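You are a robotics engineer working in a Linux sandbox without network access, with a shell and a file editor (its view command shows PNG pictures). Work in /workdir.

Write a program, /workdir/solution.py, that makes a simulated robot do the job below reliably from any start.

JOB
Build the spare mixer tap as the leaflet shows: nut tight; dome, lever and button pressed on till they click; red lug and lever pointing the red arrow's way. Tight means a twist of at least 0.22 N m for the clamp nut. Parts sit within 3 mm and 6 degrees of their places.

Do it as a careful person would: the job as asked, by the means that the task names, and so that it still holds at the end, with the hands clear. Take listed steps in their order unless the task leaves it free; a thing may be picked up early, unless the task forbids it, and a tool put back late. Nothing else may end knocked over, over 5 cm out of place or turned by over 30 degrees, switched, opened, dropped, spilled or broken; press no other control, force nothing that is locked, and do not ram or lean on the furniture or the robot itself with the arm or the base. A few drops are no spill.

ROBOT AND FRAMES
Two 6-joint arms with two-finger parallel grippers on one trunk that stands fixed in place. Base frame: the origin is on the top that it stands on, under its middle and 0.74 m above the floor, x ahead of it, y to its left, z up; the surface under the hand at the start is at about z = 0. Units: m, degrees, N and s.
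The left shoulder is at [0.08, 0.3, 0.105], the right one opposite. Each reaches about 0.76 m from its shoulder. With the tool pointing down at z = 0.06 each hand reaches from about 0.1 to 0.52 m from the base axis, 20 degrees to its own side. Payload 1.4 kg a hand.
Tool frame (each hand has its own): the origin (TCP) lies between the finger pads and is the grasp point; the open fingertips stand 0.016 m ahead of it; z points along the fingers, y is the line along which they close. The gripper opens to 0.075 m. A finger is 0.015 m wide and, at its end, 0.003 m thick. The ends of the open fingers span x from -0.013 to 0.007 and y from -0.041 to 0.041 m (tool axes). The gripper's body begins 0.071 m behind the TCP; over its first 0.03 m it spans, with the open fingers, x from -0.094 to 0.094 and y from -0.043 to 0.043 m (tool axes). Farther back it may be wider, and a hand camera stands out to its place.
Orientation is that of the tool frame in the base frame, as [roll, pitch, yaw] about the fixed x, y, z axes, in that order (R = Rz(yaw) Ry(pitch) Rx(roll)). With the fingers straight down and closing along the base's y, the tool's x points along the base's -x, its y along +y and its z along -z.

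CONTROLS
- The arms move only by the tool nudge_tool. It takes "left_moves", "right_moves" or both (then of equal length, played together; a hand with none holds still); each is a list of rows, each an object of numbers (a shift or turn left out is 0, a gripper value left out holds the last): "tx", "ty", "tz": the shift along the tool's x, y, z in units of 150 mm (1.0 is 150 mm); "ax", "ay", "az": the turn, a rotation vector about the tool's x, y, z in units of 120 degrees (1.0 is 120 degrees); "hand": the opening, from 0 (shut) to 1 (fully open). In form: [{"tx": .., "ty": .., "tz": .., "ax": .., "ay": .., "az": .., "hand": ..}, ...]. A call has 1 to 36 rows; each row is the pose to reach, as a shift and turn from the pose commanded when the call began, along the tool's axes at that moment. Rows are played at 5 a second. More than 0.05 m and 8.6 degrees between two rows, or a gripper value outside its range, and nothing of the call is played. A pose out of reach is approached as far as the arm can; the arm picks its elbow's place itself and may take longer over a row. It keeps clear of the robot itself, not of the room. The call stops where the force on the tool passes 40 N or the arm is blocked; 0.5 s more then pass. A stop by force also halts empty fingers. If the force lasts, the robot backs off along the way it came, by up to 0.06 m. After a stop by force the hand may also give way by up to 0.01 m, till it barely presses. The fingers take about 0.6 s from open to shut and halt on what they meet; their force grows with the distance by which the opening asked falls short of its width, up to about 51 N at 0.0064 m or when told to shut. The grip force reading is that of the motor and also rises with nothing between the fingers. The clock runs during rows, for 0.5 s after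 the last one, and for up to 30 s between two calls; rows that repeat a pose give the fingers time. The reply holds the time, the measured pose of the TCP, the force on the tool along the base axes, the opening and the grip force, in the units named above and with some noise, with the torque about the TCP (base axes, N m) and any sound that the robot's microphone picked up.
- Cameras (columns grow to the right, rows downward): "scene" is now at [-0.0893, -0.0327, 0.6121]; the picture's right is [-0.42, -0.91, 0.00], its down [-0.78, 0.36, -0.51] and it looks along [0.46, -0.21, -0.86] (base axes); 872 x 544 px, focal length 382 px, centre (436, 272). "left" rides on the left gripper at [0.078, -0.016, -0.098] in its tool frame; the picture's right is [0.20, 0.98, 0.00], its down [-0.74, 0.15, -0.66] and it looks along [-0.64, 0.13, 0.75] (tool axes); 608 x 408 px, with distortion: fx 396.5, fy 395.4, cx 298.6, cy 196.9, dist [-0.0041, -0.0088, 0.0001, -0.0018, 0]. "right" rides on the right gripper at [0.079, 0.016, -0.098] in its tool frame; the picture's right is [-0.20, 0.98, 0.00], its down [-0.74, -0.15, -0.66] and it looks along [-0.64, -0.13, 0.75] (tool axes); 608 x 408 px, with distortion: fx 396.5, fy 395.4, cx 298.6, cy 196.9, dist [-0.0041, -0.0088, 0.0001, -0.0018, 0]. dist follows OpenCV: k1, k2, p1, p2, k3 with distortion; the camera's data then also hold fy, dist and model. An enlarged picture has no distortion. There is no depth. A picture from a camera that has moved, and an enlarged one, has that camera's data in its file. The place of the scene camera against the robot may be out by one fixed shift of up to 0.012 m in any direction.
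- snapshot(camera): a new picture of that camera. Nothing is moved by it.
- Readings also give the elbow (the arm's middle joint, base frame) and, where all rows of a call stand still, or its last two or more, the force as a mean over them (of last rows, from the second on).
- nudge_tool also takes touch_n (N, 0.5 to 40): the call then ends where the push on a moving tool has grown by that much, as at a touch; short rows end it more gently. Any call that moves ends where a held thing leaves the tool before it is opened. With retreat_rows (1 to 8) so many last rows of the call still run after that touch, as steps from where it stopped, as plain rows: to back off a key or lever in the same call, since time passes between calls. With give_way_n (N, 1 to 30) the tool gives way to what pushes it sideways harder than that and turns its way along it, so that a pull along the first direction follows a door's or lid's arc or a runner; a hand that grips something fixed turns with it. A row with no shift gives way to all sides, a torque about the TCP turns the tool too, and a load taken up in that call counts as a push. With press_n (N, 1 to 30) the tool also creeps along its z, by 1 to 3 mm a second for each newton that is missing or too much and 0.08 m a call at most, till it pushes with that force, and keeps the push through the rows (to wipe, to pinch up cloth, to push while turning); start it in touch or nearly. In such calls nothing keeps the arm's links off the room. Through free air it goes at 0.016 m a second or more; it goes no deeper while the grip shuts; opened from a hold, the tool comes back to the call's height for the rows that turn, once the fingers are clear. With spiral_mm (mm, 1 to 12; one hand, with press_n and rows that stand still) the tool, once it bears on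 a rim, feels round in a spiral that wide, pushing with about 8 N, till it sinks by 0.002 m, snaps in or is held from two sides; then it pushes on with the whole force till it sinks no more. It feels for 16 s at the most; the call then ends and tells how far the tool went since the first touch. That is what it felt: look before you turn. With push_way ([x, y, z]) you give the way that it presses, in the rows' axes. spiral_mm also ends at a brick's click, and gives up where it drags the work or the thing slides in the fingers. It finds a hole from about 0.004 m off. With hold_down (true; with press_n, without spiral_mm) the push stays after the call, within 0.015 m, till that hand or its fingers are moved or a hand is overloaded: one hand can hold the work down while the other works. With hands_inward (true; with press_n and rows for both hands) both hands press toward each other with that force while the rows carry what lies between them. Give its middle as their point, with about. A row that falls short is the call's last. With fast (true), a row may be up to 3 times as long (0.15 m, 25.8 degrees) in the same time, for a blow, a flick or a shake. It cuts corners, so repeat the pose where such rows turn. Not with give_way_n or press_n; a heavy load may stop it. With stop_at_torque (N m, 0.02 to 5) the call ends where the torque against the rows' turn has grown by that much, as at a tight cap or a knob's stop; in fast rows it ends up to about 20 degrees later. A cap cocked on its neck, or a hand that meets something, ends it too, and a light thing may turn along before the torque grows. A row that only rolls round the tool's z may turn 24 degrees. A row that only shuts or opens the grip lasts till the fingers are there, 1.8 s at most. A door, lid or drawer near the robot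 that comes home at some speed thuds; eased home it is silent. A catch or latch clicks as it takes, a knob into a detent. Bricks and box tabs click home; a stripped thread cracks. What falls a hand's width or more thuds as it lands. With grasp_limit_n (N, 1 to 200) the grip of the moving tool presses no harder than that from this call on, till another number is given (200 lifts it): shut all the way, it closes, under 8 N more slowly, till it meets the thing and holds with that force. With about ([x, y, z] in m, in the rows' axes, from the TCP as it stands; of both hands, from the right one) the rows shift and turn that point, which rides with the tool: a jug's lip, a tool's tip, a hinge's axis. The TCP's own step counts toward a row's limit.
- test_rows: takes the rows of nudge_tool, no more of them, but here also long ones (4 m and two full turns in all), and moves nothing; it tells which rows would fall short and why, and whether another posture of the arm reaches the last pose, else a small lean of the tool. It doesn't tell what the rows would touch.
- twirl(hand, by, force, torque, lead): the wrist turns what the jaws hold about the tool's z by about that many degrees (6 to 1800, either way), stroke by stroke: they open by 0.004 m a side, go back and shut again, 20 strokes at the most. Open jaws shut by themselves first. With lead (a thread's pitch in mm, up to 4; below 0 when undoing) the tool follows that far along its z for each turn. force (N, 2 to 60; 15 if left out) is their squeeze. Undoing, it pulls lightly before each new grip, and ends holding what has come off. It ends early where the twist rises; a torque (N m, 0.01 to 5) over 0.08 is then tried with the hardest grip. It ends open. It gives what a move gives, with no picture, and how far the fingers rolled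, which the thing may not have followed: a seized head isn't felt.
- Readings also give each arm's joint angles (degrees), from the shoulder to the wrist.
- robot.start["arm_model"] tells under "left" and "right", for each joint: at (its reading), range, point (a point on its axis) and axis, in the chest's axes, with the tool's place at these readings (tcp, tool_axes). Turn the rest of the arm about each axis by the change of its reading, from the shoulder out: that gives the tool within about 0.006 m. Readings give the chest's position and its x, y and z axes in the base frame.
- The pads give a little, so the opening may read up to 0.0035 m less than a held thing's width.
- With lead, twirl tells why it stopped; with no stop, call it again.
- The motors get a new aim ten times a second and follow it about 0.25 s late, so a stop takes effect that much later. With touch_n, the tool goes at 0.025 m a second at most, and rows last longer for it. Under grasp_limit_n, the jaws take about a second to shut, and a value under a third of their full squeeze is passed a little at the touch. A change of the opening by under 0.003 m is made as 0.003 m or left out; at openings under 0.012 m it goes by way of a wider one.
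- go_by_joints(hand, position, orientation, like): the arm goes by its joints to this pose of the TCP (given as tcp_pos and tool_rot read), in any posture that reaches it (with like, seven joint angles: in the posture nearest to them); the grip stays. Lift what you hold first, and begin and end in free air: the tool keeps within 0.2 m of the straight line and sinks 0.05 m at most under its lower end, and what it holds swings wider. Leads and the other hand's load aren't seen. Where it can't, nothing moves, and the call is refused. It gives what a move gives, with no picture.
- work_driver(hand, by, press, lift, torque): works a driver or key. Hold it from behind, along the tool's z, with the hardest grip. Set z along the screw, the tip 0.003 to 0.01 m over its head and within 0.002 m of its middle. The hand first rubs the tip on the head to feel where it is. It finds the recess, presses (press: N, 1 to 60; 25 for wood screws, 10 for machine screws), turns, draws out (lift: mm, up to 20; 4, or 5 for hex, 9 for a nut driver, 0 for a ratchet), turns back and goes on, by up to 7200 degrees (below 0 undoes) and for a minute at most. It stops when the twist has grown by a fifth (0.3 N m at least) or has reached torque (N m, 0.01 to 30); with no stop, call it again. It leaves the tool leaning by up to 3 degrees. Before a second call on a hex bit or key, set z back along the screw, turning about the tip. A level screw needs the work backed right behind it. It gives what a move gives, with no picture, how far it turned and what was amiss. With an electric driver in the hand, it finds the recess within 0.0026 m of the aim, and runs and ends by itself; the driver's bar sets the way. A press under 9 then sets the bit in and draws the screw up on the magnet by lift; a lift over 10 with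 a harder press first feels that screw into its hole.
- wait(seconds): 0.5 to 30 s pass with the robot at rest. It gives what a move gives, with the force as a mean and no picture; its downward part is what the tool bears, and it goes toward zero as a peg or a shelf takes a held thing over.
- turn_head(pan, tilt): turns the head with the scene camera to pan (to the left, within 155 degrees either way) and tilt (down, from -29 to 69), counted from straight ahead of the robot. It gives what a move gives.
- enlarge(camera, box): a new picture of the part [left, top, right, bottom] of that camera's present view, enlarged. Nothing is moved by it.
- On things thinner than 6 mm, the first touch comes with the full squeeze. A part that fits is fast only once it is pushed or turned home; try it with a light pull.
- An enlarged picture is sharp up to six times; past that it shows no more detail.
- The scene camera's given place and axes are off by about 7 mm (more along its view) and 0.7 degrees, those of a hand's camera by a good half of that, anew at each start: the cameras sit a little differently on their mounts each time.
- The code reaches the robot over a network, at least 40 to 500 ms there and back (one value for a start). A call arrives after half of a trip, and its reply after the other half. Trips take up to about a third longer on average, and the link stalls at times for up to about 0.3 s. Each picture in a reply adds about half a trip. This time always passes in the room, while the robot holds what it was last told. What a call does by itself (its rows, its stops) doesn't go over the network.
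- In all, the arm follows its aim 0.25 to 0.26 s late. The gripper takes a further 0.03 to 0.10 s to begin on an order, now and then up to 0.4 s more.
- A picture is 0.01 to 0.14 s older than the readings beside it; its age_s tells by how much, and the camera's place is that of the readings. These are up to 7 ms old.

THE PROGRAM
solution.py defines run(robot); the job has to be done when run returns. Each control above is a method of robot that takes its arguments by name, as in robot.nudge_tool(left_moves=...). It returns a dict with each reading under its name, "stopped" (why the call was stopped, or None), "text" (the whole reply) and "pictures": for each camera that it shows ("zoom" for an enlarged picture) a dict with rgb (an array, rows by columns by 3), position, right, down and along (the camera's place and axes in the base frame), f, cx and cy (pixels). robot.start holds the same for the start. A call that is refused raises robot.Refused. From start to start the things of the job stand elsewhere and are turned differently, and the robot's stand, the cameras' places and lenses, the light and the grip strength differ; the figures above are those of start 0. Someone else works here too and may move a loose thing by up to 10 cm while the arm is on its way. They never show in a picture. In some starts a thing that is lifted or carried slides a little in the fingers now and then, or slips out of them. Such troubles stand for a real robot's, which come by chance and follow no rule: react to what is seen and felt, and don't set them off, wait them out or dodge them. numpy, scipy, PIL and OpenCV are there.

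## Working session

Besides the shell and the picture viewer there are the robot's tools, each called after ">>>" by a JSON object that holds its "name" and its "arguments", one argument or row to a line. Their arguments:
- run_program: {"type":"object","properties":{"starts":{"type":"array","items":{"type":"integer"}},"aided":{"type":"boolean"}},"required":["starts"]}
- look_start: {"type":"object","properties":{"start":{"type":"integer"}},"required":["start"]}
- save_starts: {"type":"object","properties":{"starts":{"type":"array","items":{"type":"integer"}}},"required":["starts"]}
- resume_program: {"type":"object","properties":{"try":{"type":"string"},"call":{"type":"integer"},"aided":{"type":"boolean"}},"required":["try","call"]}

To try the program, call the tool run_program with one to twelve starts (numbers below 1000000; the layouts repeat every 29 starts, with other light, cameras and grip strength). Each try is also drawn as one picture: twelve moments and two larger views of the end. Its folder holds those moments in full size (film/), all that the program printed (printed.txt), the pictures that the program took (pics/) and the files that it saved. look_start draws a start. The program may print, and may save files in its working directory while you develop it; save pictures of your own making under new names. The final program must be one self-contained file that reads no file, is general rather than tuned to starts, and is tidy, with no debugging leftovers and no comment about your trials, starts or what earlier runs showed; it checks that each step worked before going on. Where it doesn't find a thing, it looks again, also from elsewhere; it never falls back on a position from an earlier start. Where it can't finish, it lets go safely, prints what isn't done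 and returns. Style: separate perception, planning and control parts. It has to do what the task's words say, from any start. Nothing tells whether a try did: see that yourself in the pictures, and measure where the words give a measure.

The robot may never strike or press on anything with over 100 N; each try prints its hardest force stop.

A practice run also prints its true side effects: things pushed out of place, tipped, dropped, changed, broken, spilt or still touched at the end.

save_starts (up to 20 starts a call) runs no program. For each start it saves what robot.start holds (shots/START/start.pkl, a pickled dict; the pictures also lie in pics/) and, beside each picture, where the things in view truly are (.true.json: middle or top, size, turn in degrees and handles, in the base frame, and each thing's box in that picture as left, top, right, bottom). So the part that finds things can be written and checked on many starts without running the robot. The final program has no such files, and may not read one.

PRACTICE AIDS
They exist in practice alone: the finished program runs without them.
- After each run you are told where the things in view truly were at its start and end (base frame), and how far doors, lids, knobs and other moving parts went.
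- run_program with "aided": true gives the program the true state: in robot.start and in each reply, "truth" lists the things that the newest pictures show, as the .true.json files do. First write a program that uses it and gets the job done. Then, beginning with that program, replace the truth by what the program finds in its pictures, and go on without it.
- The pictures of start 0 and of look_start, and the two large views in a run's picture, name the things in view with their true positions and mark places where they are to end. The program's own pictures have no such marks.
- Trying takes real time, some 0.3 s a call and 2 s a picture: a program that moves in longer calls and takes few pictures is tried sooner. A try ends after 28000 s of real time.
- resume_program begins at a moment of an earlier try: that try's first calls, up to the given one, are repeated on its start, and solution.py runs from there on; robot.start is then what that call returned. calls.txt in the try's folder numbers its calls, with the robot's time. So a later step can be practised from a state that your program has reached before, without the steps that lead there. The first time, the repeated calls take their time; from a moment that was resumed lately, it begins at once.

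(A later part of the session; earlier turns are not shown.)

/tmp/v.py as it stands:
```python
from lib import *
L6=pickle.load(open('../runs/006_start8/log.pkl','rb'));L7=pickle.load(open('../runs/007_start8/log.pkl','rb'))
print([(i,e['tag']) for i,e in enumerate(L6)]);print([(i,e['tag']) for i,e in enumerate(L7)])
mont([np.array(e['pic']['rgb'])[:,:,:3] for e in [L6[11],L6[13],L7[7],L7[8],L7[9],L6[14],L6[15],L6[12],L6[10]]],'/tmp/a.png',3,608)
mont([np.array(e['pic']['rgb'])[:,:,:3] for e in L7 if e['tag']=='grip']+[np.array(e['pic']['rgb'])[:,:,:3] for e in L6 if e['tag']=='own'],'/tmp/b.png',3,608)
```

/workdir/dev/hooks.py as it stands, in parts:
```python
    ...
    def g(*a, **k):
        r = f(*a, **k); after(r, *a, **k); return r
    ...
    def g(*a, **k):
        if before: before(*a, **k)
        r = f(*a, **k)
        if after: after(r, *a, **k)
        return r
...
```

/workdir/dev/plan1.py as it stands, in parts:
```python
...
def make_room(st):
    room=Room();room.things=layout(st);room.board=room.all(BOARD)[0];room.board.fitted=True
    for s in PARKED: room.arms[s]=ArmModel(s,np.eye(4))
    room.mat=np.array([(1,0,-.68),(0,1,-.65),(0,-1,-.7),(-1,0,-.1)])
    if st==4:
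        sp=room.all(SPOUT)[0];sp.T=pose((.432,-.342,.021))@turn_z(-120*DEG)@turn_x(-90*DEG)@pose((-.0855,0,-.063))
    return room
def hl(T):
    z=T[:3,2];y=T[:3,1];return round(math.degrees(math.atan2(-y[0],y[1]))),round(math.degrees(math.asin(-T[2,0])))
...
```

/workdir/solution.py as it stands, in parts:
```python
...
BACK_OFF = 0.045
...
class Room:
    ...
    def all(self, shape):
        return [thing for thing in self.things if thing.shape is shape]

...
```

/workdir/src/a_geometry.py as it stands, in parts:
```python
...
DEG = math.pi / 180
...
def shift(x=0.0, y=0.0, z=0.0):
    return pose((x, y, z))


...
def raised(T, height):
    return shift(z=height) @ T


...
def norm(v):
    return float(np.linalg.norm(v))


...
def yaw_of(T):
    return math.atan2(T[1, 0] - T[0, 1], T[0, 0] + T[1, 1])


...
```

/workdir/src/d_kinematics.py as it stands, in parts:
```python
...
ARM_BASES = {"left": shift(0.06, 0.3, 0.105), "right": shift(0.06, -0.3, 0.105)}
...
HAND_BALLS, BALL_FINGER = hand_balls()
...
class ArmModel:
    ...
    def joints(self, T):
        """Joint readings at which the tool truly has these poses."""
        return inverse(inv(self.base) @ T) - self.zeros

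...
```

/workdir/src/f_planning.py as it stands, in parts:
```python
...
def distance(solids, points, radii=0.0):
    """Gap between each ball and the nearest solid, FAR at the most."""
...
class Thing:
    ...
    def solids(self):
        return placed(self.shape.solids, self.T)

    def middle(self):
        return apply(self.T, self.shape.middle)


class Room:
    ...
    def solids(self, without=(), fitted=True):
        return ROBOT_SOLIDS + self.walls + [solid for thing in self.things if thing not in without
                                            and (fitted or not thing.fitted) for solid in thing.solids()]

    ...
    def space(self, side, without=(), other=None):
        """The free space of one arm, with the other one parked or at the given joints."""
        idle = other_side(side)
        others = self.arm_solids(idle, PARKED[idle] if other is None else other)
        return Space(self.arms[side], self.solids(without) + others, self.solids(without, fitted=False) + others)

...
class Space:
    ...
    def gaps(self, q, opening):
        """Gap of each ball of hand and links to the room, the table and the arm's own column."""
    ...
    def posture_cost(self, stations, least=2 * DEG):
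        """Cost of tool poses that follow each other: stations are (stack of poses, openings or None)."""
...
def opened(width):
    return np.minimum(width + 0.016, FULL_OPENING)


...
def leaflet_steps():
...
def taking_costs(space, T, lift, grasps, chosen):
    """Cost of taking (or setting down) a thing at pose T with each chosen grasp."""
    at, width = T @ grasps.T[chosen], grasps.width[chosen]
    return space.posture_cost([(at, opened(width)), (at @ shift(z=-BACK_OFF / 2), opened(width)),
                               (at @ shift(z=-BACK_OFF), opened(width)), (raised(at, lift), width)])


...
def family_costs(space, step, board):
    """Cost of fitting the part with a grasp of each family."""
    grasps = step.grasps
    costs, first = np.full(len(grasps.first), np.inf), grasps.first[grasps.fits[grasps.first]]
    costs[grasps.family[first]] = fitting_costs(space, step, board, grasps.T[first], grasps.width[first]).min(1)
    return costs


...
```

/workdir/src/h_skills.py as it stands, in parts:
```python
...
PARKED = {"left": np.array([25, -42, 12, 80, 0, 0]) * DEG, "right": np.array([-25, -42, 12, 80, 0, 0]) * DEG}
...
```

```bash
cd /workdir; cat dev/hooks.py dev/common.py dev/exp5.py dev/plan1.py; cat dev/exp4.py
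```

```text
# ---------------- development hooks ----------------
import pickle, base64, zlib, traceback, time
np.set_printoptions(precision=2, suppress=True, linewidth=200)
LOG = []; CALLS = [0]; FITS = []
SHAPES = {s.name: s for s in (BOARD, GASKET, PLATE, SPOUT, RING, CARTRIDGE, NUT, DOME, LEVER, BUTTON, STAND, LEAFLET, REST)}
U6 = np.r_[[1e3] * 3, [1 / DEG] * 3]
_call = Rig.call
def _logged(self, name, **a):
    r = _call(self, name, **a); CALLS[0] += 1
    e = {k: v for k, v in r.items() if k != 'pictures'}
    LOG.append(dict(n=CALLS[0], name=name, args=a, r=e))
    for c, p in r.get('pictures', {}).items():
        q = dict(p); q['rgb'] = cv2.imencode('.webp', p['rgb'], [cv2.IMWRITE_WEBP_QUALITY, 101])[1]; LOG[-1]['pic'] = q
    x = [l for l in r['text'].split('\n') if l and not l.startswith(('left_', 'right_', 'chest', 'head', 'time', 'right joints', 'left joints', 'truth'))]
    if r['stopped'] or (x and name not in ('snapshot', 'enlarge')): print('  [%d %.1f] %s %s' % (CALLS[0], r['time_s'], r['stopped'], ' | '.join(x)[:300]))
    return r
Rig.call = _logged
_pic = Hand.picture
def _picture(self, around=None):
    v = _pic(self, around); v.n = CALLS[0]
    LOG[-1].update(C=v.T, side=self.side, mount=self.arm.mount, q=self.q(), opening=self.opening(), world=world_of(WORKER[0]))
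    return v
Hand.picture = _picture
WORKER = [None]
def world_of(w):
    return dict(things=[(t.shape.name, t.T, t.fitted) for t in w.room.things],
                loads={s: (w.room.things.index(t), h) for s, (t, h) in w.loads.items()})
def draw_fit(tag, *fits):
    view = fits[0].scene(fits[0].x)[0][0]; im = view.rgb.copy()
    for f in fits:
        for t, hits in zip(getattr(f, 'traces', []), getattr(f, 'hits', [])):
            for p, h in zip(t.uv, hits):
                cv2.circle(im, (int(p[0] * 8), int(p[1] * 8)), 9, (0, 255, 255) if h else (255, 0, 255), -1, cv2.LINE_AA, 3)
    cv2.putText(im, '%d %s %s' % (CALLS[0], tag, ' '.join('%.2f' % f.support for f in fits)), (4, 18), 0, .6, (255, 255, 0), 2)
    cv2.imwrite('fit_%03d_%s.jpg' % (CALLS[0], tag), im[:, :, ::-1])
def wrap_fn(name, after):
    f = globals()[name]
    def g(*a, **k):
        r = f(*a, **k); after(r, *a, **k); return r
    globals()[name] = g
def wrap_method(cls, name, after=None, before=None):
    f = getattr(cls, name)
    def g(*a, **k):
        if before: before(*a, **k)
        r = f(*a, **k)
        if after: after(r, *a, **k)
        return r
    setattr(cls, name, g)
def now(): return '[%d %.0fs]' % (CALLS[0], WORKER[0].rig.readings['time_s'])
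wrap_fn('sight_board', lambda r, *a: (print(now(), 'board', '%.2f' % r[1].support, r[1].count, r[1].x * U6), draw_fit('board', r[1])))
wrap_fn('locate', lambda r, *a: (print(now(), 'locate', '%.2f' % r[1].support, r[1].count, r[1].x * U6), draw_fit('loc', r[1])))
wrap_fn('find_mount', lambda r, told, views: print(now(), 'mount', offset(told, r) * U6))
def save_state(w, tag):
    st = dict(calls=CALLS[0], world=world_of(w), walls=w.room.walls, mat=w.room.mat, extra=getattr(w, 'memory', None), eye=w.eye,
              lenses={k: dict(v.__dict__, rgb=None, _slopes=None) for k, v in w.rig.lenses.items()},
              hands={s: ({k: v for k, v in h.__dict__.items() if k not in ('rig', 'arm')}, h.arm.__dict__) for s, h in w.hands.items()})
    pickle.dump(st, open('state_%03d_%s.pkl' % (CALLS[0], tag.replace(' ', '_')), 'wb'))
def load_state(w, blob):
    st = pickle.loads(zlib.decompress(base64.b64decode(blob))); CALLS[0] = st['calls']
    w.room.things = []
    for n, T, f in st['world']['things']:
        w.room.things.append(Thing(SHAPES[n], T)); w.room.things[-1].fitted = f
    w.loads = {s: (w.room.things[i], h) for s, (i, h) in st['world']['loads'].items()}
    w.room.walls, w.room.mat, w.board = st['walls'], st['mat'], w.room.all(BOARD)[0]
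    w.eye = st['eye']
    if st['extra'] is not None: w.memory = st['extra']
    for k, d in st['lenses'].items():
        w.rig.lenses[k] = object.__new__(View); w.rig.lenses[k].__dict__.update(d)
    for s, (h, a) in st['hands'].items():
        w.hands[s].__dict__.update(h); w.hands[s].arm.__dict__.update(a)
TRUE_SHAPES = {'mixer tap body': BOARD, 'deck gasket': GASKET, 'deck plate': PLATE, 'swivel spout': SPOUT, 'bearing ring': RING, 'tap cartridge': CARTRIDGE, 'clamp nut': NUT, 'dome cover': DOME, 'steel lever': LEVER, 'lever button': BUTTON, 'spout stand': STAND, 'leaflet': LEAFLET, 'plate rest': REST}
def truths(r):
    t = r.get('truth', []); return t['things'] if isinstance(t, dict) else t
def thing_of(t):
    sh = TRUE_SHAPES[t['name']]; yaw = t['yaw'] * DEG
    R = turn_z(yaw if sh in (STAND, REST) else yaw + 90 * DEG if sh is LEAFLET else yaw - 90 * DEG)
    mid = sh.middle
    if sh is SPOUT:
        mid = np.array([.0855, 0, .063]); R = R @ (turn_y(t['tilt'] * DEG) if t['tilt'] < 60 else turn_x(90 * DEG))
    T = pose(t['centre']) @ R @ pose(-mid)
    if sh is not SPOUT and t['tilt'] < 3: T[2, 3] = t['foot_top_z'][0]
    return Thing(sh, T)
def show_truth(w, name=None):
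    r = w.rig.call('snapshot', camera='scene')
    for t in truths(r):
        if t['name'] in TRUE_SHAPES and (name is None or TRUE_SHAPES[t['name']].name == name): print('   truth', t['name'], t['centre'], t['yaw'], t['tilt'], t['foot_top_z'], {k: v for k, v in t.items() if k not in ('name', 'centre', 'yaw', 'tilt', 'foot_top_z', 'box', 'size')})
def state(h, tag=''):
    print('  ', now(), tag, 'miss', offset(h.arm.tool(h.goal), h.tool()) * U6, 'F', h.reading('force'), 'M', h.reading('moment'), 'op %.1f' % (h.opening() * 1e3), h.reading('gripper_force'))
def dev_main(robot, body):
    if STATE:
        dummy = dict(rgb=np.zeros((4, 4, 3), np.uint8), f=1, cx=1, cy=1, right=(1, 0, 0), down=(0, 1, 0), along=(0, 0, 1), position=(0, 0, 0))
        robot.start['pictures'] = {k: dummy for k in ('left', 'right', 'scene')}
    w = WORKER[0] = Worker(robot)
    if STATE: load_state(w, STATE)
    try: body(w)
    except Exception: traceback.print_exc(file=__import__('sys').stdout)
    pickle.dump(LOG, open('log.pkl', 'wb'))

_watch = Worker.watch
def _watched(self, around):
    v = _watch(self, around); v.n = CALLS[0]
    LOG[-1].update(C=v.T, side='scene', world=world_of(self), tools={s: (h.tool(), h.opening()) for s, h in self.hands.items()})
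    return v
Worker.watch = _watched
wrap_fn('locate_held',lambda r,*a:(print(now(),'held %.2f'%r[1].support,r[1].count,r[1].x*U6),draw_fit('held',r[1])))
wrap_method(Hand,'settle',lambda r,h,*a,**k:state(h,'settled'))
wrap_method(Hand,'fingers',lambda r,h,*a,**k:state(h,'fingers'))
def layout(w):
    out=[t for t in truths(w.rig.robot.start) if t['name'] in TRUE_SHAPES and abs(t['centre'][1])<.8]
    w.room.things=[thing_of(t) for t in out];w.board=w.room.all(BOARD)[0];w.board.fitted=True
    w.room.mat=np.array([(1,0,-.68),(0,1,-.65),(0,-1,-.7),(-1,0,-.1)])
def calib(w,h):
    w.calibrate(h);print(h.side,h.arm.x[:6]*U6,h.arm.zeros/DEG,h.arm.x[12:]*U6)
wrap_method(Worker,'look_at_fit',lambda r,w,h,*a:(print(now(),'fitlook %.2f %.2f'%(r[1].support,r[2].support),'tap',r[2].x*U6),draw_fit('fit',r[1],r[2])))
wrap_method(Worker,'lower',lambda r,w,h,home,height,**k:state(h,'lower want %.1f got %.1f'%(height*1e3,r*1e3)))
def eye_from_board(w):
    for rough in (True,False):
        v=w.watch(apply(w.board.T,BOARD.skin)*1.0)
        seen,fit=sight_board(v,w.board,[],rough);w.eye=w.board.T@inv(seen)
    print('eye',offset(v.told,w.eye)*U6)
def setup(w):
    layout(w)
    for h in w.hands.values(): w.park(h)
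    eye_from_board(w)
    for h in w.hands.values():
        calib(w,h);w.park(h)
def fetch(w,step):
    thing=[t for t in w.room.all(step.shape) if not t.fitted][0]
    p=plan_carry(w.room,thing,step,w.board.T,PARKED);h=w.hands[p.side]
    print('==',step.shape.name,p.side,p.cost,p.spot is not None,p.grasp)
    for o in w.hands.values():
        if o is not h:w.park(o)
    width=step.grasps.width[p.grasp]
    w.take(h,thing,step.grasps.T[p.grasp],width,step.squeeze)
    return h,thing,width
def look_home(w,h,thing):
    v=h.picture(np.vstack([apply(w.board.T,(0,0,z))+np.vstack([np.eye(3),-np.eye(3)])*.035 for z in (.11,.15)]))
def screw(w,h,thing,step):
    g,span=turning_ranges(w.space(h,[thing]),thing.T,step.grasps);grip=step.grasps.T[g]
    print('stroke',g,g//36*5-15,span/DEG)
    T=thing.T
    w.travel(h,h.arm.joints(T@grip@shift(z=-BACK_OFF)),.059);h.line(T@grip,pace=.6,hold=1)
    for k in range(22):
        h.fingers(0,40);t0=h.tool()
        a=np.linspace(0,span,int(span/DEG/5)+1)
        path=h.arm.joints(np.array([raised(T,-x/2/math.pi*.0015)@turn_z(-x)@grip for x in a]))
        ok=h.follow(path,push=h.pressing(-3*UP,T[:3,3]),stop_at_torque=.3)
        turned=wrap(yaw_of(t0@inv(h.tool()))-math.pi/2)+math.pi/2
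        state(h,'stroke %d turned %.0f dz %.1f'%(k,turned/DEG,(h.tool()[2,3]-t0[2,3])*1e3));show_truth(w,'clamp nut')
        if not ok:break
        T=raised(T,-span/2/math.pi*.0015)
        h.fingers(.055);h.follow(h.arm.joints(np.array([T@turn_z(-x)@grip for x in a[::-1]])))
    save_state(w,'nutstop')
    h.line(h.tool());h.fingers(.059);h.line(h.tool()@shift(z=-BACK_OFF))
    return T
def body(w):
    steps=leaflet_steps()
    for step in steps[sum(t.fitted for t in w.room.things)-1:]:
        save_state(w,step.shape.name)
        h,thing,width=fetch(w,step)
        home=w.hover(h,step)
        save_state(w,'hover')
        w.lower(h,home,step.entry-step.home-.006);w.look_at_fit(h,step.entry,.003);show_truth(w,step.shape.name)
        w.lower(h,home,step.release+.003);show_truth(w,step.shape.name)
        w.lower(h,home,step.release,force=0 if step.release else 3);show_truth(w,step.shape.name)
        if step.shape in (DOME,LEVER,BUTTON):
            c=h.clicks
            for f in (6,10,14,18,23,28):
                w.lower(h,home,0,force=f,pace=.5);show_truth(w,step.shape.name)
                if h.clicks>c:break
            h.line(h.tool(),pace=.5)
        w.let_go(h,width);look_home(w,h,thing)
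        if step.shape is NUT:
            thing.T=home@shift(z=thing.T[2,3]-home[2,3]);show_truth(w,'clamp nut');save_state(w,'nuton')
            home=screw(w,h,thing,step);look_home(w,h,thing)
        thing.fitted=True;thing.T=home
        show_truth(w,step.shape.name)
    save_state(w,'end')
def run(robot): dev_main(robot,body)
from lib import *
def make_room(st):
    room=Room();room.things=layout(st);room.board=room.all(BOARD)[0];room.board.fitted=True
    for s in PARKED: room.arms[s]=ArmModel(s,np.eye(4))
    room.mat=np.array([(1,0,-.68),(0,1,-.65),(0,-1,-.7),(-1,0,-.1)])
    if st==4:
        sp=room.all(SPOUT)[0];sp.T=pose((.432,-.342,.021))@turn_z(-120*DEG)@turn_x(-90*DEG)@pose((-.0855,0,-.063))
    return room
def hl(T):
    z=T[:3,2];y=T[:3,1];return round(math.degrees(math.atan2(-y[0],y[1]))),round(math.degrees(math.asin(-T[2,0])))
if __name__=='__main__':
  t0=time.time();steps=leaflet_steps();print([len(s.grasps.T) for s in steps],time.time()-t0)
  for st in map(int,sys.argv[1:]):
    room=make_room(st);board=room.board.T;out=[];t0=time.time()
    for i,step in enumerate(steps):
        c=room.all(step.shape)
        if not c: out.append('-');room.things.append(Thing(step.shape,board@shift(z=step.home),True));continue
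        th=c[0];txt=''
        for leg in range(3):
            p=plan_carry(room,th,step,dict(left=0,right=0))
            if not np.isfinite(p.cost): txt+='NONE';break
            txt+='%s%d/%.1f'%(p.side[0].upper(),hl(th.T@step.grasps.T[p.grasp])[1],p.cost)
            if p.spot is None:break
            th.T=p.spot;txt+='>'
        th.T=board@shift(z=step.home);th.fitted=True
        if step.shape is SPOUT and np.isfinite(p.cost):
            c=fitting_costs(room.space(p.side,[th]),step,board,step.grasps.T[[p.grasp]],step.grasps.width[[p.grasp]])[0]
            th.T=th.T@turn_z(step.yaws[c.argmin()]);y=best_spout_yaw(room,th,steps[i+1:]);txt+='[%d'%round(wrap(step.yaws[c.argmin()])/DEG)
            for k in range(4):
                if abs(wrap(yaw_of(inv(board)@th.T)-y))<.02:break
                arc=next(swivel_arcs(room,th,y),None)
                if arc is None:txt+=' NOARC';break
                m,g,n,side=max(plan_swivel(room.space(s,[th]),arc,step.grasps.T,step.grasps.width,step.grasps.cost/3)+(s,) for s in room.arms)
                if not np.isfinite(m):txt+=' NOSW';break
                th.T=arc[n-1];txt+=' %s%d'%(side[0],round(yaw_of(inv(board)@th.T)/DEG))
            txt+=']'
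        if step.shape is NUT:txt+='(%s)'%','.join('%d'%round(plan_stroke(room.space(s,[th]),th.T,step.grasps)[1]/DEG) for s in room.arms)
        out.append(step.shape.name[:4]+':'+txt)
    print(st,' '.join(out),'%.0fs'%(time.time()-t0),flush=True)
def photo(w,h,thing,n):
    mark=thing.middle();done=[]
    q=viewpoints(w.space(h),mark,.24,.34,.03,1);C=h.arm.tool(q)@h.arm.mount;d=unit(C[:,:3,3]-mark)
    for k in range(n):
        i=np.argmax(np.min([np.linalg.norm(d-o,axis=1) for o in done],axis=0)) if done else 0
        done.append(d[i])
        try:w.travel(h,q[i])
        except Trouble as e:print(e);continue
        h.picture(apply(thing.T,thing.shape.skin));h.picture(surroundings(thing.T,thing.shape,.012))
def body(w):
    if not STATE: setup(w)
    for step in leaflet_steps()[sum(t.fitted for t in w.room.things)-1:4]:
        if step.shape is SPOUT:
            for h in w.hands.values():w.park(h)
            sp=w.room.all(SPOUT)[0];v=w.watch(apply(sp.T,SPOUT.skin))
            sp.T,fit=locate(v,SPOUT.mesh,sp.T,[.005,.005,.002,.03,.03,.03],[],.012)
            photo(w,w.hands['right'],sp,5)
        save_state(w,step.shape.name)
        h,thing,width=fetch(w,step)
        if step.shape is SPOUT:
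            w.watch(apply(h.tool()@w.loads[h.side][1],SPOUT.skin));show_truth(w,'spout')
        home=w.hover(h,step)
        if step.shape is SPOUT:
            save_state(w,'hover');show_truth(w,'spout')
            for z in (.056,.046,.036,.02,.003,-.002):
                got=w.lower(h,home,z);w.look_at_fit(h,step.home+z,.003);show_truth(w,'spout')
                if got>z+.006:break
        else:
            w.lower(h,home,step.entry-step.home-.006)
            w.lower(h,home,step.release+.003)
            w.lower(h,home,step.release,force=0 if step.release else 4)
        w.let_go(h,width);thing.fitted=True;thing.T=home
        show_truth(w,step.shape.name)
    save_state(w,'end')
def run(robot): dev_main(robot,body)
```

```bash
cd /workdir; cat dev/lib.py dev/v.py dev/mont.py; ls runs; ls runs/013*; cat shots/0/pics/000_scene.true.json | head -c 3000
```

```text
import glob,json,pickle,sys,time,os
for _f in sorted(glob.glob('/workdir/src/[a-y]_*.py')):
    exec(compile(open(_f).read(),_f,'exec'))
from PIL import Image
from mont import mont
np.set_printoptions(precision=4,suppress=True,linewidth=170)
def load(png):
    j=json.load(open(png[:-4]+'.json'));j['rgb']=np.array(Image.open(png).convert('RGB'));return View(j)
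def draw(view,things,scale=1,blockers=(),crop=False,img=None):
    im=cv2.resize(view.rgb,None,fx=scale,fy=scale,interpolation=cv2.INTER_CUBIC) if img is None else img
    allp=[]
    for m,T in things:
        t=Trace(view,m,T,[(a,b) for a,b in things if a is not m]+list(blockers))
        if not len(t.uv):continue
        o,s=view.edges_across(t.uv,t.normals,2);hit=((abs(o)<1.2)&(s>.2)).any(1)
        for p,h in zip(t.uv,hit):
            q=(p+.5)*scale-.5;allp.append(q)
            cv2.circle(im,(int(round(q[0]*8)),int(round(q[1]*8))),8,(0,255,255) if h else (255,0,255),-1,cv2.LINE_AA,3)
    if crop and allp:
        a=np.maximum(np.min(allp,0)-25,0).astype(int);b=(np.max(allp,0)+25).astype(int);im=im[a[1]:b[1],a[0]:b[0]]
    return np.ascontiguousarray(im)
def bundle(items,build,p0,ps,widths=(4,3,2,1.4,1,.7,.7),pose_s=[.01]*3+[.05]*3,verbose=True,count=500):
    """items: list of dict(view,T,blockers); fits the shape parameters and every pose"""
    p=np.array(p0,float);p0=p.copy();ps=np.array(ps,float);n=len(p)
    for w in widths:
        D=[];cache={}
        for it in items:
            key=it.get('op');bb=build if key is None else build(key)
            if key not in cache:
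                m=bb(p);cache[key]=m,[bb(p+np.eye(n)[i]*1e-2) if ps[i]>0 else m for i in range(n)]
            m,ms=cache[key]
            v,T=it['view'],it['T'];t=Trace(v,m,T,it.get('blockers',()),count)
            if len(t.uv)<10: D.append(None);continue
            P=t.points(m)
            Jp=np.stack([((v.pixels(apply(moved(T,s),P))-t.uv)*t.normals).sum(1)/1e-5 for s in np.eye(6)*1e-5],1)
            Js=np.stack([((v.pixels(apply(T,t.points(mm)))-t.uv)*t.normals).sum(1)/1e-2 for mm in ms],1)
            o,s=v.edges_across(t.uv,t.normals,int(3*w+2));D.append([Jp,Js,o,s,np.zeros(6)])
        dp=np.zeros(n);Pp=np.diag(np.maximum(ps,1e-6)**-2.)
        for k in range(6):
            sig=max(.6,w*(1-.08*k));H=Pp.copy();g=-Pp@(p+dp-p0);keep=[]
            for d,it in zip(D,items):
                if d is None:keep.append(None);continue
                Jp,Js,o,s,dx=d;miss=o-(Jp@dx+Js@dp)[:,None];od=s*np.exp(-.5*(miss/sig)**2);tr=od/(od.sum(1,keepdims=True)+.12)
                W=tr.sum(1)/sig**2/4;r=(tr*miss).sum(1)/sig**2/4
                PP=np.diag(np.array(it.get('s',pose_s))**-2.)
                A=np.linalg.inv(Jp.T@(Jp*W[:,None])+PP);Bm=Jp.T@(Js*W[:,None]);gp=Jp.T@r-PP@dx
                H+=Js.T@(Js*W[:,None])-Bm.T@A@Bm;g+=Js.T@r-Bm.T@A@gp;keep.append((A,Bm,gp))
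                it['support']=float(((abs(miss)<1.2)&(s>.2)).any(1).mean())
            st=np.linalg.solve(H,g);dp+=st
            for d,kp in zip(D,keep):
                if d is not None:d[4]+=kp[0]@(kp[2]-kp[1]@st)
        p+=dp
        for d,it in zip(D,items):
            if d is not None:it['T']=moved(it['T'],d[4])
    if verbose:print('p',p.round(2),'\n sd',np.sqrt(np.diag(np.linalg.inv(H))).round(2),'\n support',np.round([it.get('support',0) for it in items],2))
    return p
def tool_of(r,side): return pose(r[side+'_tcp_pos'],Rotation.from_euler('xyz',r[side+'_tool_rot'],degrees=True).as_matrix())
def things(r):
    t=r['truth'];return t['things'] if isinstance(t,dict) else t
def rectify(view,T,x0,x1,y0,y1,px=4,grid=10,gain=1):
    """picture warped onto the plane z=0 of pose T (camera frame), mm ranges; x right, y up"""
    xs=np.arange(x0,x1,1/px);ys=np.arange(y1,y0,-1/px);X,Y=np.meshgrid(xs,ys)
    uv=view.pixels(apply(T,np.stack([X,Y,0*X],-1)*MM)).astype(np.float32)
    im=cv2.remap(view.rgb,uv,None,cv2.INTER_CUBIC)
    if gain!=1: im=(255*(im/255.)**(1/gain)).astype(np.uint8)
    o=im.copy()
    for g in range(int(np.ceil(x0/grid))*grid,int(x1),grid):
        cv2.line(o,(int((g-x0)*px),0),(int((g-x0)*px),im.shape[0]),(255,0,0) if g==0 else (0,255,255),1)
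    for g in range(int(np.ceil(y0/grid))*grid,int(y1),grid):
        cv2.line(o,(0,int((y1-g)*px)),(im.shape[1],int((y1-g)*px)),(255,0,0) if g==0 else (0,255,255),1)
    im=cv2.addWeighted(im,.7,o,.3,0)
    for g in range(int(np.ceil(x0/grid/2))*grid*2,int(x1),grid*2): cv2.putText(im,str(g),(int((g-x0)*px)+1,12),0,.4,(255,255,0),1)
    for g in range(int(np.ceil(y0/grid/2))*grid*2,int(y1),grid*2): cv2.putText(im,str(g),(1,int((y1-g)*px)-1),0,.4,(255,255,0),1)
    return im
TRUE_SHAPES={'mixer tap body':BOARD,'deck gasket':GASKET,'deck plate':PLATE,'swivel spout':SPOUT,'bearing ring':RING,'tap cartridge':CARTRIDGE,'clamp nut':NUT,'dome cover':DOME,'steel lever':LEVER,'lever button':BUTTON,'spout stand':STAND,'leaflet':LEAFLET,'plate rest':REST}
def thing_of(t):
    sh=TRUE_SHAPES[t['name']];yaw=t['yaw']*DEG
    if sh in(STAND,): R=turn_z(yaw)
    elif sh is REST: R=turn_z(yaw)
    elif sh is LEAFLET: R=turn_z(yaw+90*DEG)
    else: R=turn_z(yaw-90*DEG)
    mid=sh.middle
    if sh is SPOUT:
        mid=np.array([.0855,0,.063]);R=R@(turn_y(t['tilt']*DEG) if t['tilt']<60 else turn_x(90*DEG))
    T=pose(t['centre'])@R@pose(-mid)
    if sh is not SPOUT and t['tilt']<3: T[2,3]=t['foot_top_z'][0]
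    return Thing(sh,T)
def layout(st):
    out=[]
    for c in('scene','left','right'):
        for t in json.load(open(f'/workdir/shots/{st}/pics/000_{c}.true.json'))['things']:
            if t['name'] in TRUE_SHAPES and abs(t['centre'][1])<.8 and not any(o['name']==t['name'] and o['centre']==t['centre'] for o in out): out.append(t)
    return [thing_of(t) for t in out]
U6=np.r_[[1e3]*3,[1/DEG]*3]
SHAPES={s.name:s for s in TRUE_SHAPES.values()}
def log(run):
    L=pickle.load(open(glob.glob(f'/workdir/runs/{run}*')[0]+'/log.pkl','rb'));return L
def view_of(e):
    p=dict(e['pic']);p['rgb']=cv2.imdecode(p['rgb'],1);v=View(p)
    if 'C' in e:v.T=e['C']
    return v
def track(L,side,start):
    """per nudge: commanded joints of all rows, measured joints after"""
    aim=tool_of(start,side);out=[];B=inv(ARM_BASES[side])
    for e in L:
        rows=e['args'].get(side+'_moves')
        if e['name']!='nudge_tool' or not rows:continue
        P=[aim@twist(np.array([r[k] for k in ROW_KEYS])*ROW_UNITS) for r in rows]
        m=tool_of(e['r'],side);out.append((e['n'],inverse(B@np.array([aim]+P),True),inverse(B@m,True),e))
        aim=m if e['r']['stopped'] else P[-1]
    return out
def scatter(sets,out,cols=3,size=420):
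    ims=[]
    for title,x,y,xr,yr in sets:
        im=np.full((size*2//3,size,3),255,np.uint8);H,W=im.shape[:2]
        fx=lambda v:int((v-xr[0])/(xr[1]-xr[0])*W);fy=lambda v:int(H-(v-yr[0])/(yr[1]-yr[0])*H)
        for g in np.linspace(*xr,9):cv2.line(im,(fx(g),0),(fx(g),H),(225,225,225));cv2.putText(im,'%.2g'%g,(fx(g),H-3),0,.35,(0,0,0))
        for g in np.linspace(*yr,9):cv2.line(im,(0,fy(g)),(W,fy(g)),(225,225,225));cv2.putText(im,'%.2g'%g,(2,fy(g)),0,.35,(0,0,0))
        for a,b in zip(x,y):cv2.circle(im,(fx(np.clip(a,*xr)),fy(np.clip(b,*yr))),2,(200,0,0),-1)
        cv2.putText(im,title,(40,15),0,.5,(0,0,200));ims.append(im)
    mont(ims,out,cols,size)
def jr(r,side):
    a=np.array(r[side+'_joint angles']);s=-1 if side=='left' else 1
    return np.array([s*a[0],a[1],a[3]-90,a[4],s*(90-a[5]),s*a[6]])*DEG
def items_from(run,name,ns,mesh,reach=.012,tilt=.006,yaw=.03):
    L=log(run);out=[]
    for n in ns:
        e=L[[x['n'] for x in L].index(n)];v=view_of(e);W=e['world'];fing=(fingers_at(e['opening']),inv(e['mount']))
        ld=W['loads'].get(e['side'])
        if ld and W['things'][ld[0]][0]==name:T=e['C']@inv(e['mount'])@ld[1];tl=.08
        else:T=min([t[1] for t in W['things'] if t[0]==name],key=lambda T:norm(T[:3,3]-apply(e['C']@inv(e['mount']),[0,0,.05])));tl=tilt
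        T,f=locate(v,mesh,T,[reach/2]*3+[tl,tl,yaw],[fing],reach)
        out.append(dict(view=v,T=inv(v.T)@T,blockers=[fing],T0=T,n=n,e=e))
    return out
from lib import *
def spout(p):
    ro,z0,ri,ci=p[:4];path=np.array(p[4:]).reshape(-1,3);h=41
    return lathe([(ri,h-ci),(ri,z0),(ro,z0),(ro,h),(ri+ci,h),(ri,h-ci)],drawn=(0,4),caps=False,crease=80*DEG)+pipe(path,24.7)
P=np.array([[24.0, 20.6, 11.4], [62.0, 51, 11.9], [100.0, 83.5, 13.2], [120.0, 98, 13.6], [140.0, 106.8, 15.7], [156.0, 111.8, 17.3], [167, 110.2, 17.5], [174, 103, 17.2], [177.5, 92, 16.4]])
p0=np.r_[24.7,.9,19.3,1.1,P.ravel()]
S=np.tile([.0,1.5,.6],(len(P),1));S[-3:,0]=1.5
ps=np.r_[.1,.5,.3,.3,S.ravel()]
I=[]
for run,lo,hi in (('011_start28',104,127),('011_start24',118,138),('011_start28',141,150)):
    L=log(run)
    for e in L:
        if 'C' in e and lo<e['n']<hi:
            v=view_of(e);W=e['world'];T=[t[1] for t in W['things'] if t[0]=='spout'][0];bl=[]
            if e['side']!='scene':bl=[(fingers_at(e['opening']),inv(e['mount']))]
            elif W['loads']:
                s,(i,h)=list(W['loads'].items())[0];T=e['tools'][s][0]@h
            bl+=[(STAND.mesh,inv(v.T)@t[1]) for t in W['things'] if t[0]=='spout stand']
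            T1,f=locate(v,spout(p0),T,[.004]*3+[.02]*3,bl,.01)
            #print(run,e['n'],'%.2f'%f.support,f.count,f.x*U6)
            if f.support>.42:I.append(dict(view=v,T=inv(v.T)@T1,blockers=bl,T0=T1,s=[.003]*3+[.015]*3))
p=bundle(I,spout,p0,ps,widths=(4,3,2,2,1.4,1,1,.7))
print(p[4:].reshape(-1,3).round(1).tolist())
mont([draw(i['view'],[(spout(p),i['T'])],1,i['blockers']) for i in I[:20]],'/tmp/a.png',5,400)

def lever(p):
    ro,z1,rt,z2,rp,h,L,w,w2,za,zb,za2,zb2,L1,zc,zd,w1=p
    return lathe([(ro,0),(ro,z1),(rt,z2),(rp,z2),(rp,h-.6),(rp-.6,h)],drawn=(2,),crease=70*DEG)+loft([np.array([(x,-y,a),(x,y,a),(x,y,b),(x,-y,b)])*MM for x,y,a,b in ((16,w,za,zb),(L1,w1,za2,zb2),(L,w2,zc,zd))])
p0=np.array([18,17,16,22,3.1,29,68.2,7.1,4.4,13.5,19.5,26.5,32.5,61,29.3,33.8,7.1]);ps=np.array([.1,2,.5,1,.3,1,.4,.5,.7,2,2,2,2,2,1.5,.5,.5])
from shp1 import items_for,L7
I=items_for(L7[4:7],pose((.2885,-.3129,0))@turn_z(-105*DEG),lever(p0),reach=90,settle=14)
I+=items_from('013_start28','lever',[388],lever(p0),yaw=.05);I[-1]['s']=[.003]*3+[.004]*3
for i in I[:3]:i['s']=[.003]*3+[.01]*3
p=bundle(I,lever,p0,ps,widths=(8,6,6,4,4,3,3,2,1.4,1,1,.7,.7))
for i in I:print(offset(i['view'].T@i['T0'] if 'n' not in i else i['T0'],i['view'].T@i['T'])*U6)
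mont([draw(i['view'],[(lever(p),i['T'])],2) for i in I],'/tmp/b.png',2,800)
import sys,glob
from PIL import Image, ImageDraw
def mont(fs,out,cols=3,w=None):
    ims=[Image.open(f).convert('RGB') if isinstance(f,str) else Image.fromarray(f) for f in fs]
    w=w or ims[0].width; h=int(ims[0].height*w/ims[0].width)
    M=Image.new('RGB',(w*cols,h*((len(ims)+cols-1)//cols)))
    for i,im in enumerate(ims):
        s=min(w/im.width,h/im.height)
        im=im.resize((int(im.width*s),int(im.height*s)),Image.LANCZOS)
        if isinstance(fs[i],str): ImageDraw.Draw(im).text((3,3),'/'.join(fs[i].split('/')[-3:]),fill=(255,255,0))
        M.paste(im,((i%cols)*w,(i//cols)*h))
    M.save(out)
if __name__=='__main__':
    mont(sys.argv[4:],sys.argv[1],int(sys.argv[2]),int(sys.argv[3]))
003_start8
004_start8
005_start11
005_start19
005_start8
006_start8
007_start8
008_start24
008_start27
009_start24
010_start15
010_start24
010_start28
010_start3
011_start24
011_start27
011_start28
012_start28
013_start28
calls.txt
film
film.png
fit_179_loc.jpg
fit_186_fit.jpg
fit_186_held.jpg
fit_191_fit.jpg
fit_191_held.jpg
fit_194_fit.jpg
fit_194_held.jpg
fit_196_fit.jpg
fit_196_held.jpg
fit_209_loc.jpg
fit_217_fit.jpg
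fit_217_held.jpg
fit_222_fit.jpg
fit_222_held.jpg
fit_227_fit.jpg
fit_227_held.jpg
fit_232_fit.jpg
fit_232_held.jpg
fit_238_fit.jpg
fit_238_held.jpg
fit_250_loc.jpg
fit_258_fit.jpg
fit_258_held.jpg
fit_263_fit.jpg
fit_263_held.jpg
fit_266_fit.jpg
fit_266_held.jpg
fit_269_fit.jpg
fit_269_held.jpg
fit_274_fit.jpg
fit_274_held.jpg
fit_339_loc.jpg
fit_346_fit.jpg
fit_346_held.jpg
fit_351_fit.jpg
fit_351_held.jpg
fit_356_fit.jpg
fit_356_held.jpg
fit_361_fit.jpg
fit_361_held.jpg
fit_363_fit.jpg
fit_363_held.jpg
fit_388_loc.jpg
log.pkl
pics
printed.txt
solution.py
state_176_bearing_ring.pkl
state_194_hover.pkl
state_206_cartridge.pkl
state_236_hover.pkl
state_248_clamp_nut.pkl
state_272_hover.pkl
state_284_nuton.pkl
state_331_nutstop.pkl
state_336_dome.pkl
state_361_hover.pkl
state_386_lever.pkl
{"time_s": 0.0, "things": [{"name": "mixer tap body", "centre": [0.318, -0.182, 0.064], "size": [0.3, 0.16, 0.127], "yaw": -88.0, "tilt": 0, "foot_top_z": [0.0, 0.127], "box": [319, 173, 502, 305]}, {"name": "deck gasket", "centre": [0.238, 0.066, 0.016], "size": [0.254, 0.056, 0.004], "yaw": -3.0, "tilt": 0, "foot_top_z": [0.014, 0.018], "box": [265, 261, 325, 396]}, {"name": "deck plate", "centre": [0.242, 0.158, 0.02], "size": [0.252, 0.055, 0.011], "yaw": -3.0, "tilt": 0, "foot_top_z": [0.014, 0.025], "box": [210, 276, 264, 419]}, {"name": "swivel spout", "centre": [0.42, -0.645, 0.023], "size": [0.049, 0.22, 0.126], "yaw": 26.0, "tilt": 30, "foot_top_z": [-0.086, 0.133], "box": [567, 102, 607, 164]}, {"name": "bearing ring", "centre": [0.244, -0.691, 0.004], "size": [0.048, 0.048, 0.008], "yaw": -87.0, "tilt": 0, "foot_top_z": [0.0, 0.008], "box": [632, 174, 657, 194]}, {"name": "tap cartridge", "centre": [0.639, -0.425, 0.026], "size": [0.028, 0.031, 0.052], "yaw": -30.0, "tilt":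 0, "foot_top_z": [0.0, 0.052]}, {"name": "clamp nut", "centre": [0.324, -0.392, 0.009], "size": [0.043, 0.043, 0.018], "yaw": 35.0, "tilt": 0, "foot_top_z": [0.0, 0.018], "box": [493, 190, 515, 212]}, {"name": "dome cover", "centre": [0.253, -0.532, 0.013], "size": [0.05, 0.05, 0.026], "yaw": -77.0, "tilt": 0, "foot_top_z": [0.0, 0.026], "box": [567, 190, 596, 216]}, {"name": "steel lever", "centre": [0.117, -0.549, 0.017], "size": [0.036, 0.086, 0.034], "yaw": -99.0, "tilt": 0, "foot_top_z": [0.0, 0.034], "box": [614, 230, 652, 264]}, {"name": "lever button", "centre": [0.159, -0.207, 0.005], "size": [0.017, 0.017, 0.01], "yaw": -44.0, "tilt": 0, "foot_top_z": [0.0, 0.011], "box": [455, 296, 465, 307]}, {"name": "spout stand", "centre": [0.453, -0.495, 0.029], "size": [0.23, 0.072, 0.057], "yaw": -90.0, "tilt": 0, "foot_top_z": [0.0, 0.057], "box": [463, 134, 509, 175]}, {"name": "leaflet", "centre": [0.539, -0.115, 0.133], "size": [0.42, 0.193, 0.265], "yaw": -94.0, "tilt": 0, "foot_top_z": [0.0, 0.265], "box": [165, 17, 449, 236]}, {"name": "plate rest", "centre": [0.24, 0.112, 0.007], "size": [0.17, 0.14, 0.014], "yaw": -93.0, "tilt": 0, "foot_top_z": [0.0, 0.014], "box": [208, 282, 328, 394]}]}
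```

View /workdir/start0/pics/000_scene.png

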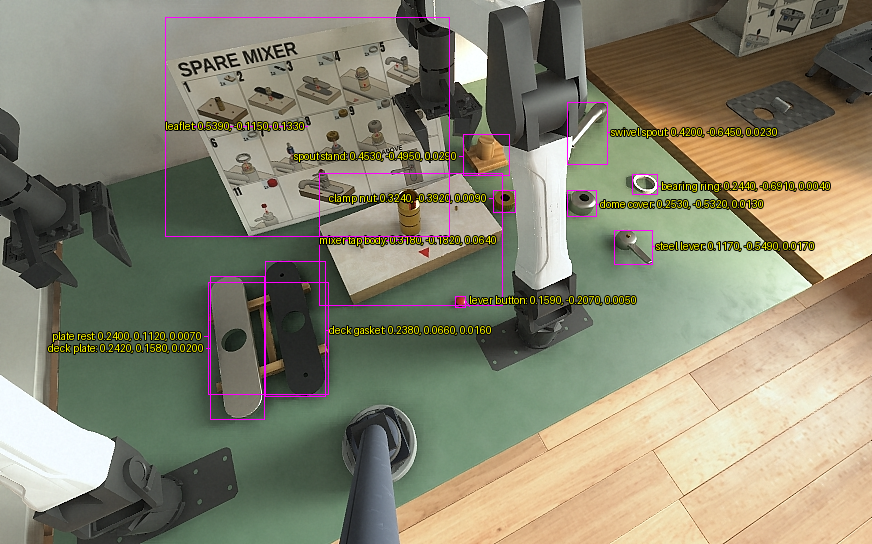

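```bash
cd /workdir/dev; cat > v.py <<'EOF'
from plan1 import *
steps=leaflet_steps()
for st,i,k in ((0,9,0),(7,9,0),(2,4,1),(8,4,1),(4,5,0),(20,8,0),(22,6,0)):
    room=make_room(st);board=room.board.T;step=steps[i]
    th=room.all(step.shape)[k]
    for s in steps[:i]:
        c=[t for t in room.all(s.shape) if t is not th]
        if c:c[0].T=board@shift(z=s.home);c[0].fitted=True
    print(st,step.shape.name,th.T[:3,3],round(yaw_of(th.T)/DEG),'board',board[:2,3],round(yaw_of(board)/DEG))
    for t in room.things:
        if t is not th:
            d=distance(t.solids(),th.middle()[None])[0]
            if d<.05:print('   near',t.shape.name,t.fitted,round(float(d),3))
    for side in PARKED:
        sp=room.space(side,[th]);g=step.grasps
        at=th.T@g.T
        reach=sp.posture_cost([(at,None)]);reach2=sp.posture_cost([(at,None),(at@shift(z=-BACK_OFF),None),(raised(at,.025),None)])
        c0=sp.posture_cost([(at,opened(g.width))])
        tk=taking_costs(sp,th.T,.025,g,slice(None));ft=family_costs(sp,step,board)
        print('  ',side,'r=%.3f'%norm(th.T[:2,3]-ARM_BASES[side][:2,3]),'reach',np.isfinite(reach).sum(),np.isfinite(reach2).sum(),'free at',np.isfinite(c0).sum(),'take',np.isfinite(tk).sum(),'fit',np.isfinite(ft).sum(),'of',len(g.T))
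        if np.isfinite(reach2).any() and not np.isfinite(tk).any():
            q=sp.arm.joints(at[np.isfinite(reach2)]);gp=sp.gaps(q,opened(g.width[0]));b=gp.min(1).argmax();print('     best gap',gp[b].min(),'ball',gp[b].argmin(),(HAND_BALLS[gp[b].argmin()]*1e3 if gp[b].argmin()<len(HAND_BALLS) else 'link'),hl(at[np.isfinite(reach2)][b]),q[b]/DEG)
EOF
python v.py
```

```text
0 button [ 0.159 -0.207  0.   ] -134 board [ 0.318 -0.182] -178
   left r=0.517 reach 143 118 free at 0 take 0 fit 2 of 576
     best gap -0.011648314595222475 ball 71 link (-24, 40) [-86.7045  43.8495 -17.7609  42.865   34.835  -56.0342]
   right r=0.136 reach 282 267 free at 1 take 0 fit 9 of 576
     best gap -0.0005884074717760097 ball 63 [  30.    0. -119.   13.] (86, -15) [ 59.9049  -1.8771  46.8481  58.5592  -6.537  -25.3188]
7 button [0.18  0.156 0.   ] 80 board [0.309 0.129] -179
   near board True 0.049
   left r=0.187 reach 331 323 free at 3 take 0 fit 8 of 576
     best gap 7.403290636617669e-05 ball 1 [-4.   1.3 15.   1.4] (-100, -25) [-68.739   16.283   31.4057  64.0439  12.6686  28.8195]
   right r=0.472 reach 265 217 free at 5 take 0 fit 4 of 576
     best gap 4.321787019029148e-05 ball 0 [ 5.   1.3 15.   1.4] (40, 5) [ 73.2786  55.8569 -43.6759  73.6357  -2.7411  33.1785]
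2 bearing ring [0.205 0.206 0.   ] 44 board [0.381 0.193] 174
   left r=0.173 reach 324 313 free at 3 take 0 fit 15 of 576
     best gap 1.8038032828222948e-06 ball 1 [-4.   1.3 15.   1.4] (54, -10) [-10.1703  -9.9039  51.6292  52.6678  -8.9922 -63.8247]
   right r=0.526 reach 125 101 free at 0 take 0 fit 2 of 576
     best gap -0.005159963369369507 ball 60 [-84.   0. -98.  20.] (14, 45) [ 83.2989  47.6436 -22.8827  45.7709 -41.4109  61.8791]
8 bearing ring [0.131 0.029 0.   ] 27 board [0.269 0.002] -180
   left r=0.280 reach 371 348 free at 4 take 0 fit 13 of 576
     best gap 0.0006885967125218313 ball 0 [ 5.   1.3 15.   1.4] (-63, 40) [-79.9158 -17.4123  61.3326   7.3223  10.7795 -13.1144]
   right r=0.337 reach 358 331 free at 7 take 0 fit 13 of 576
     best gap 4.3217870190305355e-05 ball 0 [ 5.   1.3 15.   1.4] (67, 5) [76.9461 22.9927 11.1806 50.9014 -0.8625  9.909 ]
4 cartridge [0.1646 0.1553 0.    ] -171 board [0.31 0.16] -180
   left r=0.179 reach 332 321 free at 3 take 0 fit 10 of 528
     best gap 0.002956062127442675 ball 1 [-4.   1.3 15.   1.4] (-101, -5) [-65.3765  -3.5698  43.9945  53.6431   2.9098  35.5201]
   right r=0.467 reach 263 210 free at 0 take 0 fit 3 of 528
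     best gap -0.006855714581906796 ball 60 [-84.   0. -98.  20.] (69, 45) [78.9524 20.369  24.8939  0.1714 -7.0196  7.0729]
20 lever [ 0.2678 -0.109   0.    ] 173 board [0.233 0.055] -95
   left r=0.459 reach 162 131 free at 21 take 0 fit 49 of 270
     best gap 0.0021754519809497035 ball 0 [ 5.   1.3 15.   1.4] (-7, 10) [-61.6085  45.5633 -25.981   64.5867   8.1381 -54.1933]
   right r=0.282 reach 197 184 free at 26 take 0 fit 37 of 270
     best gap 0.0026399775993724266 ball 22 [ 5.  -1.3 15.   1.4] (133, 35) [  30.1248   11.7445   27.7955   59.3281   33.9974 -105.5912]
22 clamp nut [ 0.15  -0.306  0.   ] 10 board [0.282 0.014] -128
   left r=0.613 reach 21 17 free at 0 take 0 fit 12 of 576
     best gap -0.015616143673658371 ball 43 [-89. -10. -55.   8.] (-110, 45) [-76.939   55.3011 -34.572   29.3048 -22.6902  24.7153]
   right r=0.090 reach 165 159 free at 0 take 0 fit 11 of 576
     best gap 0.000179033502936363 ball 18 [ -3.  13. -59.  10.] (70, -5) [ 24.447  -30.5943  62.1072  61.9929  -3.5673 -45.4438]
```

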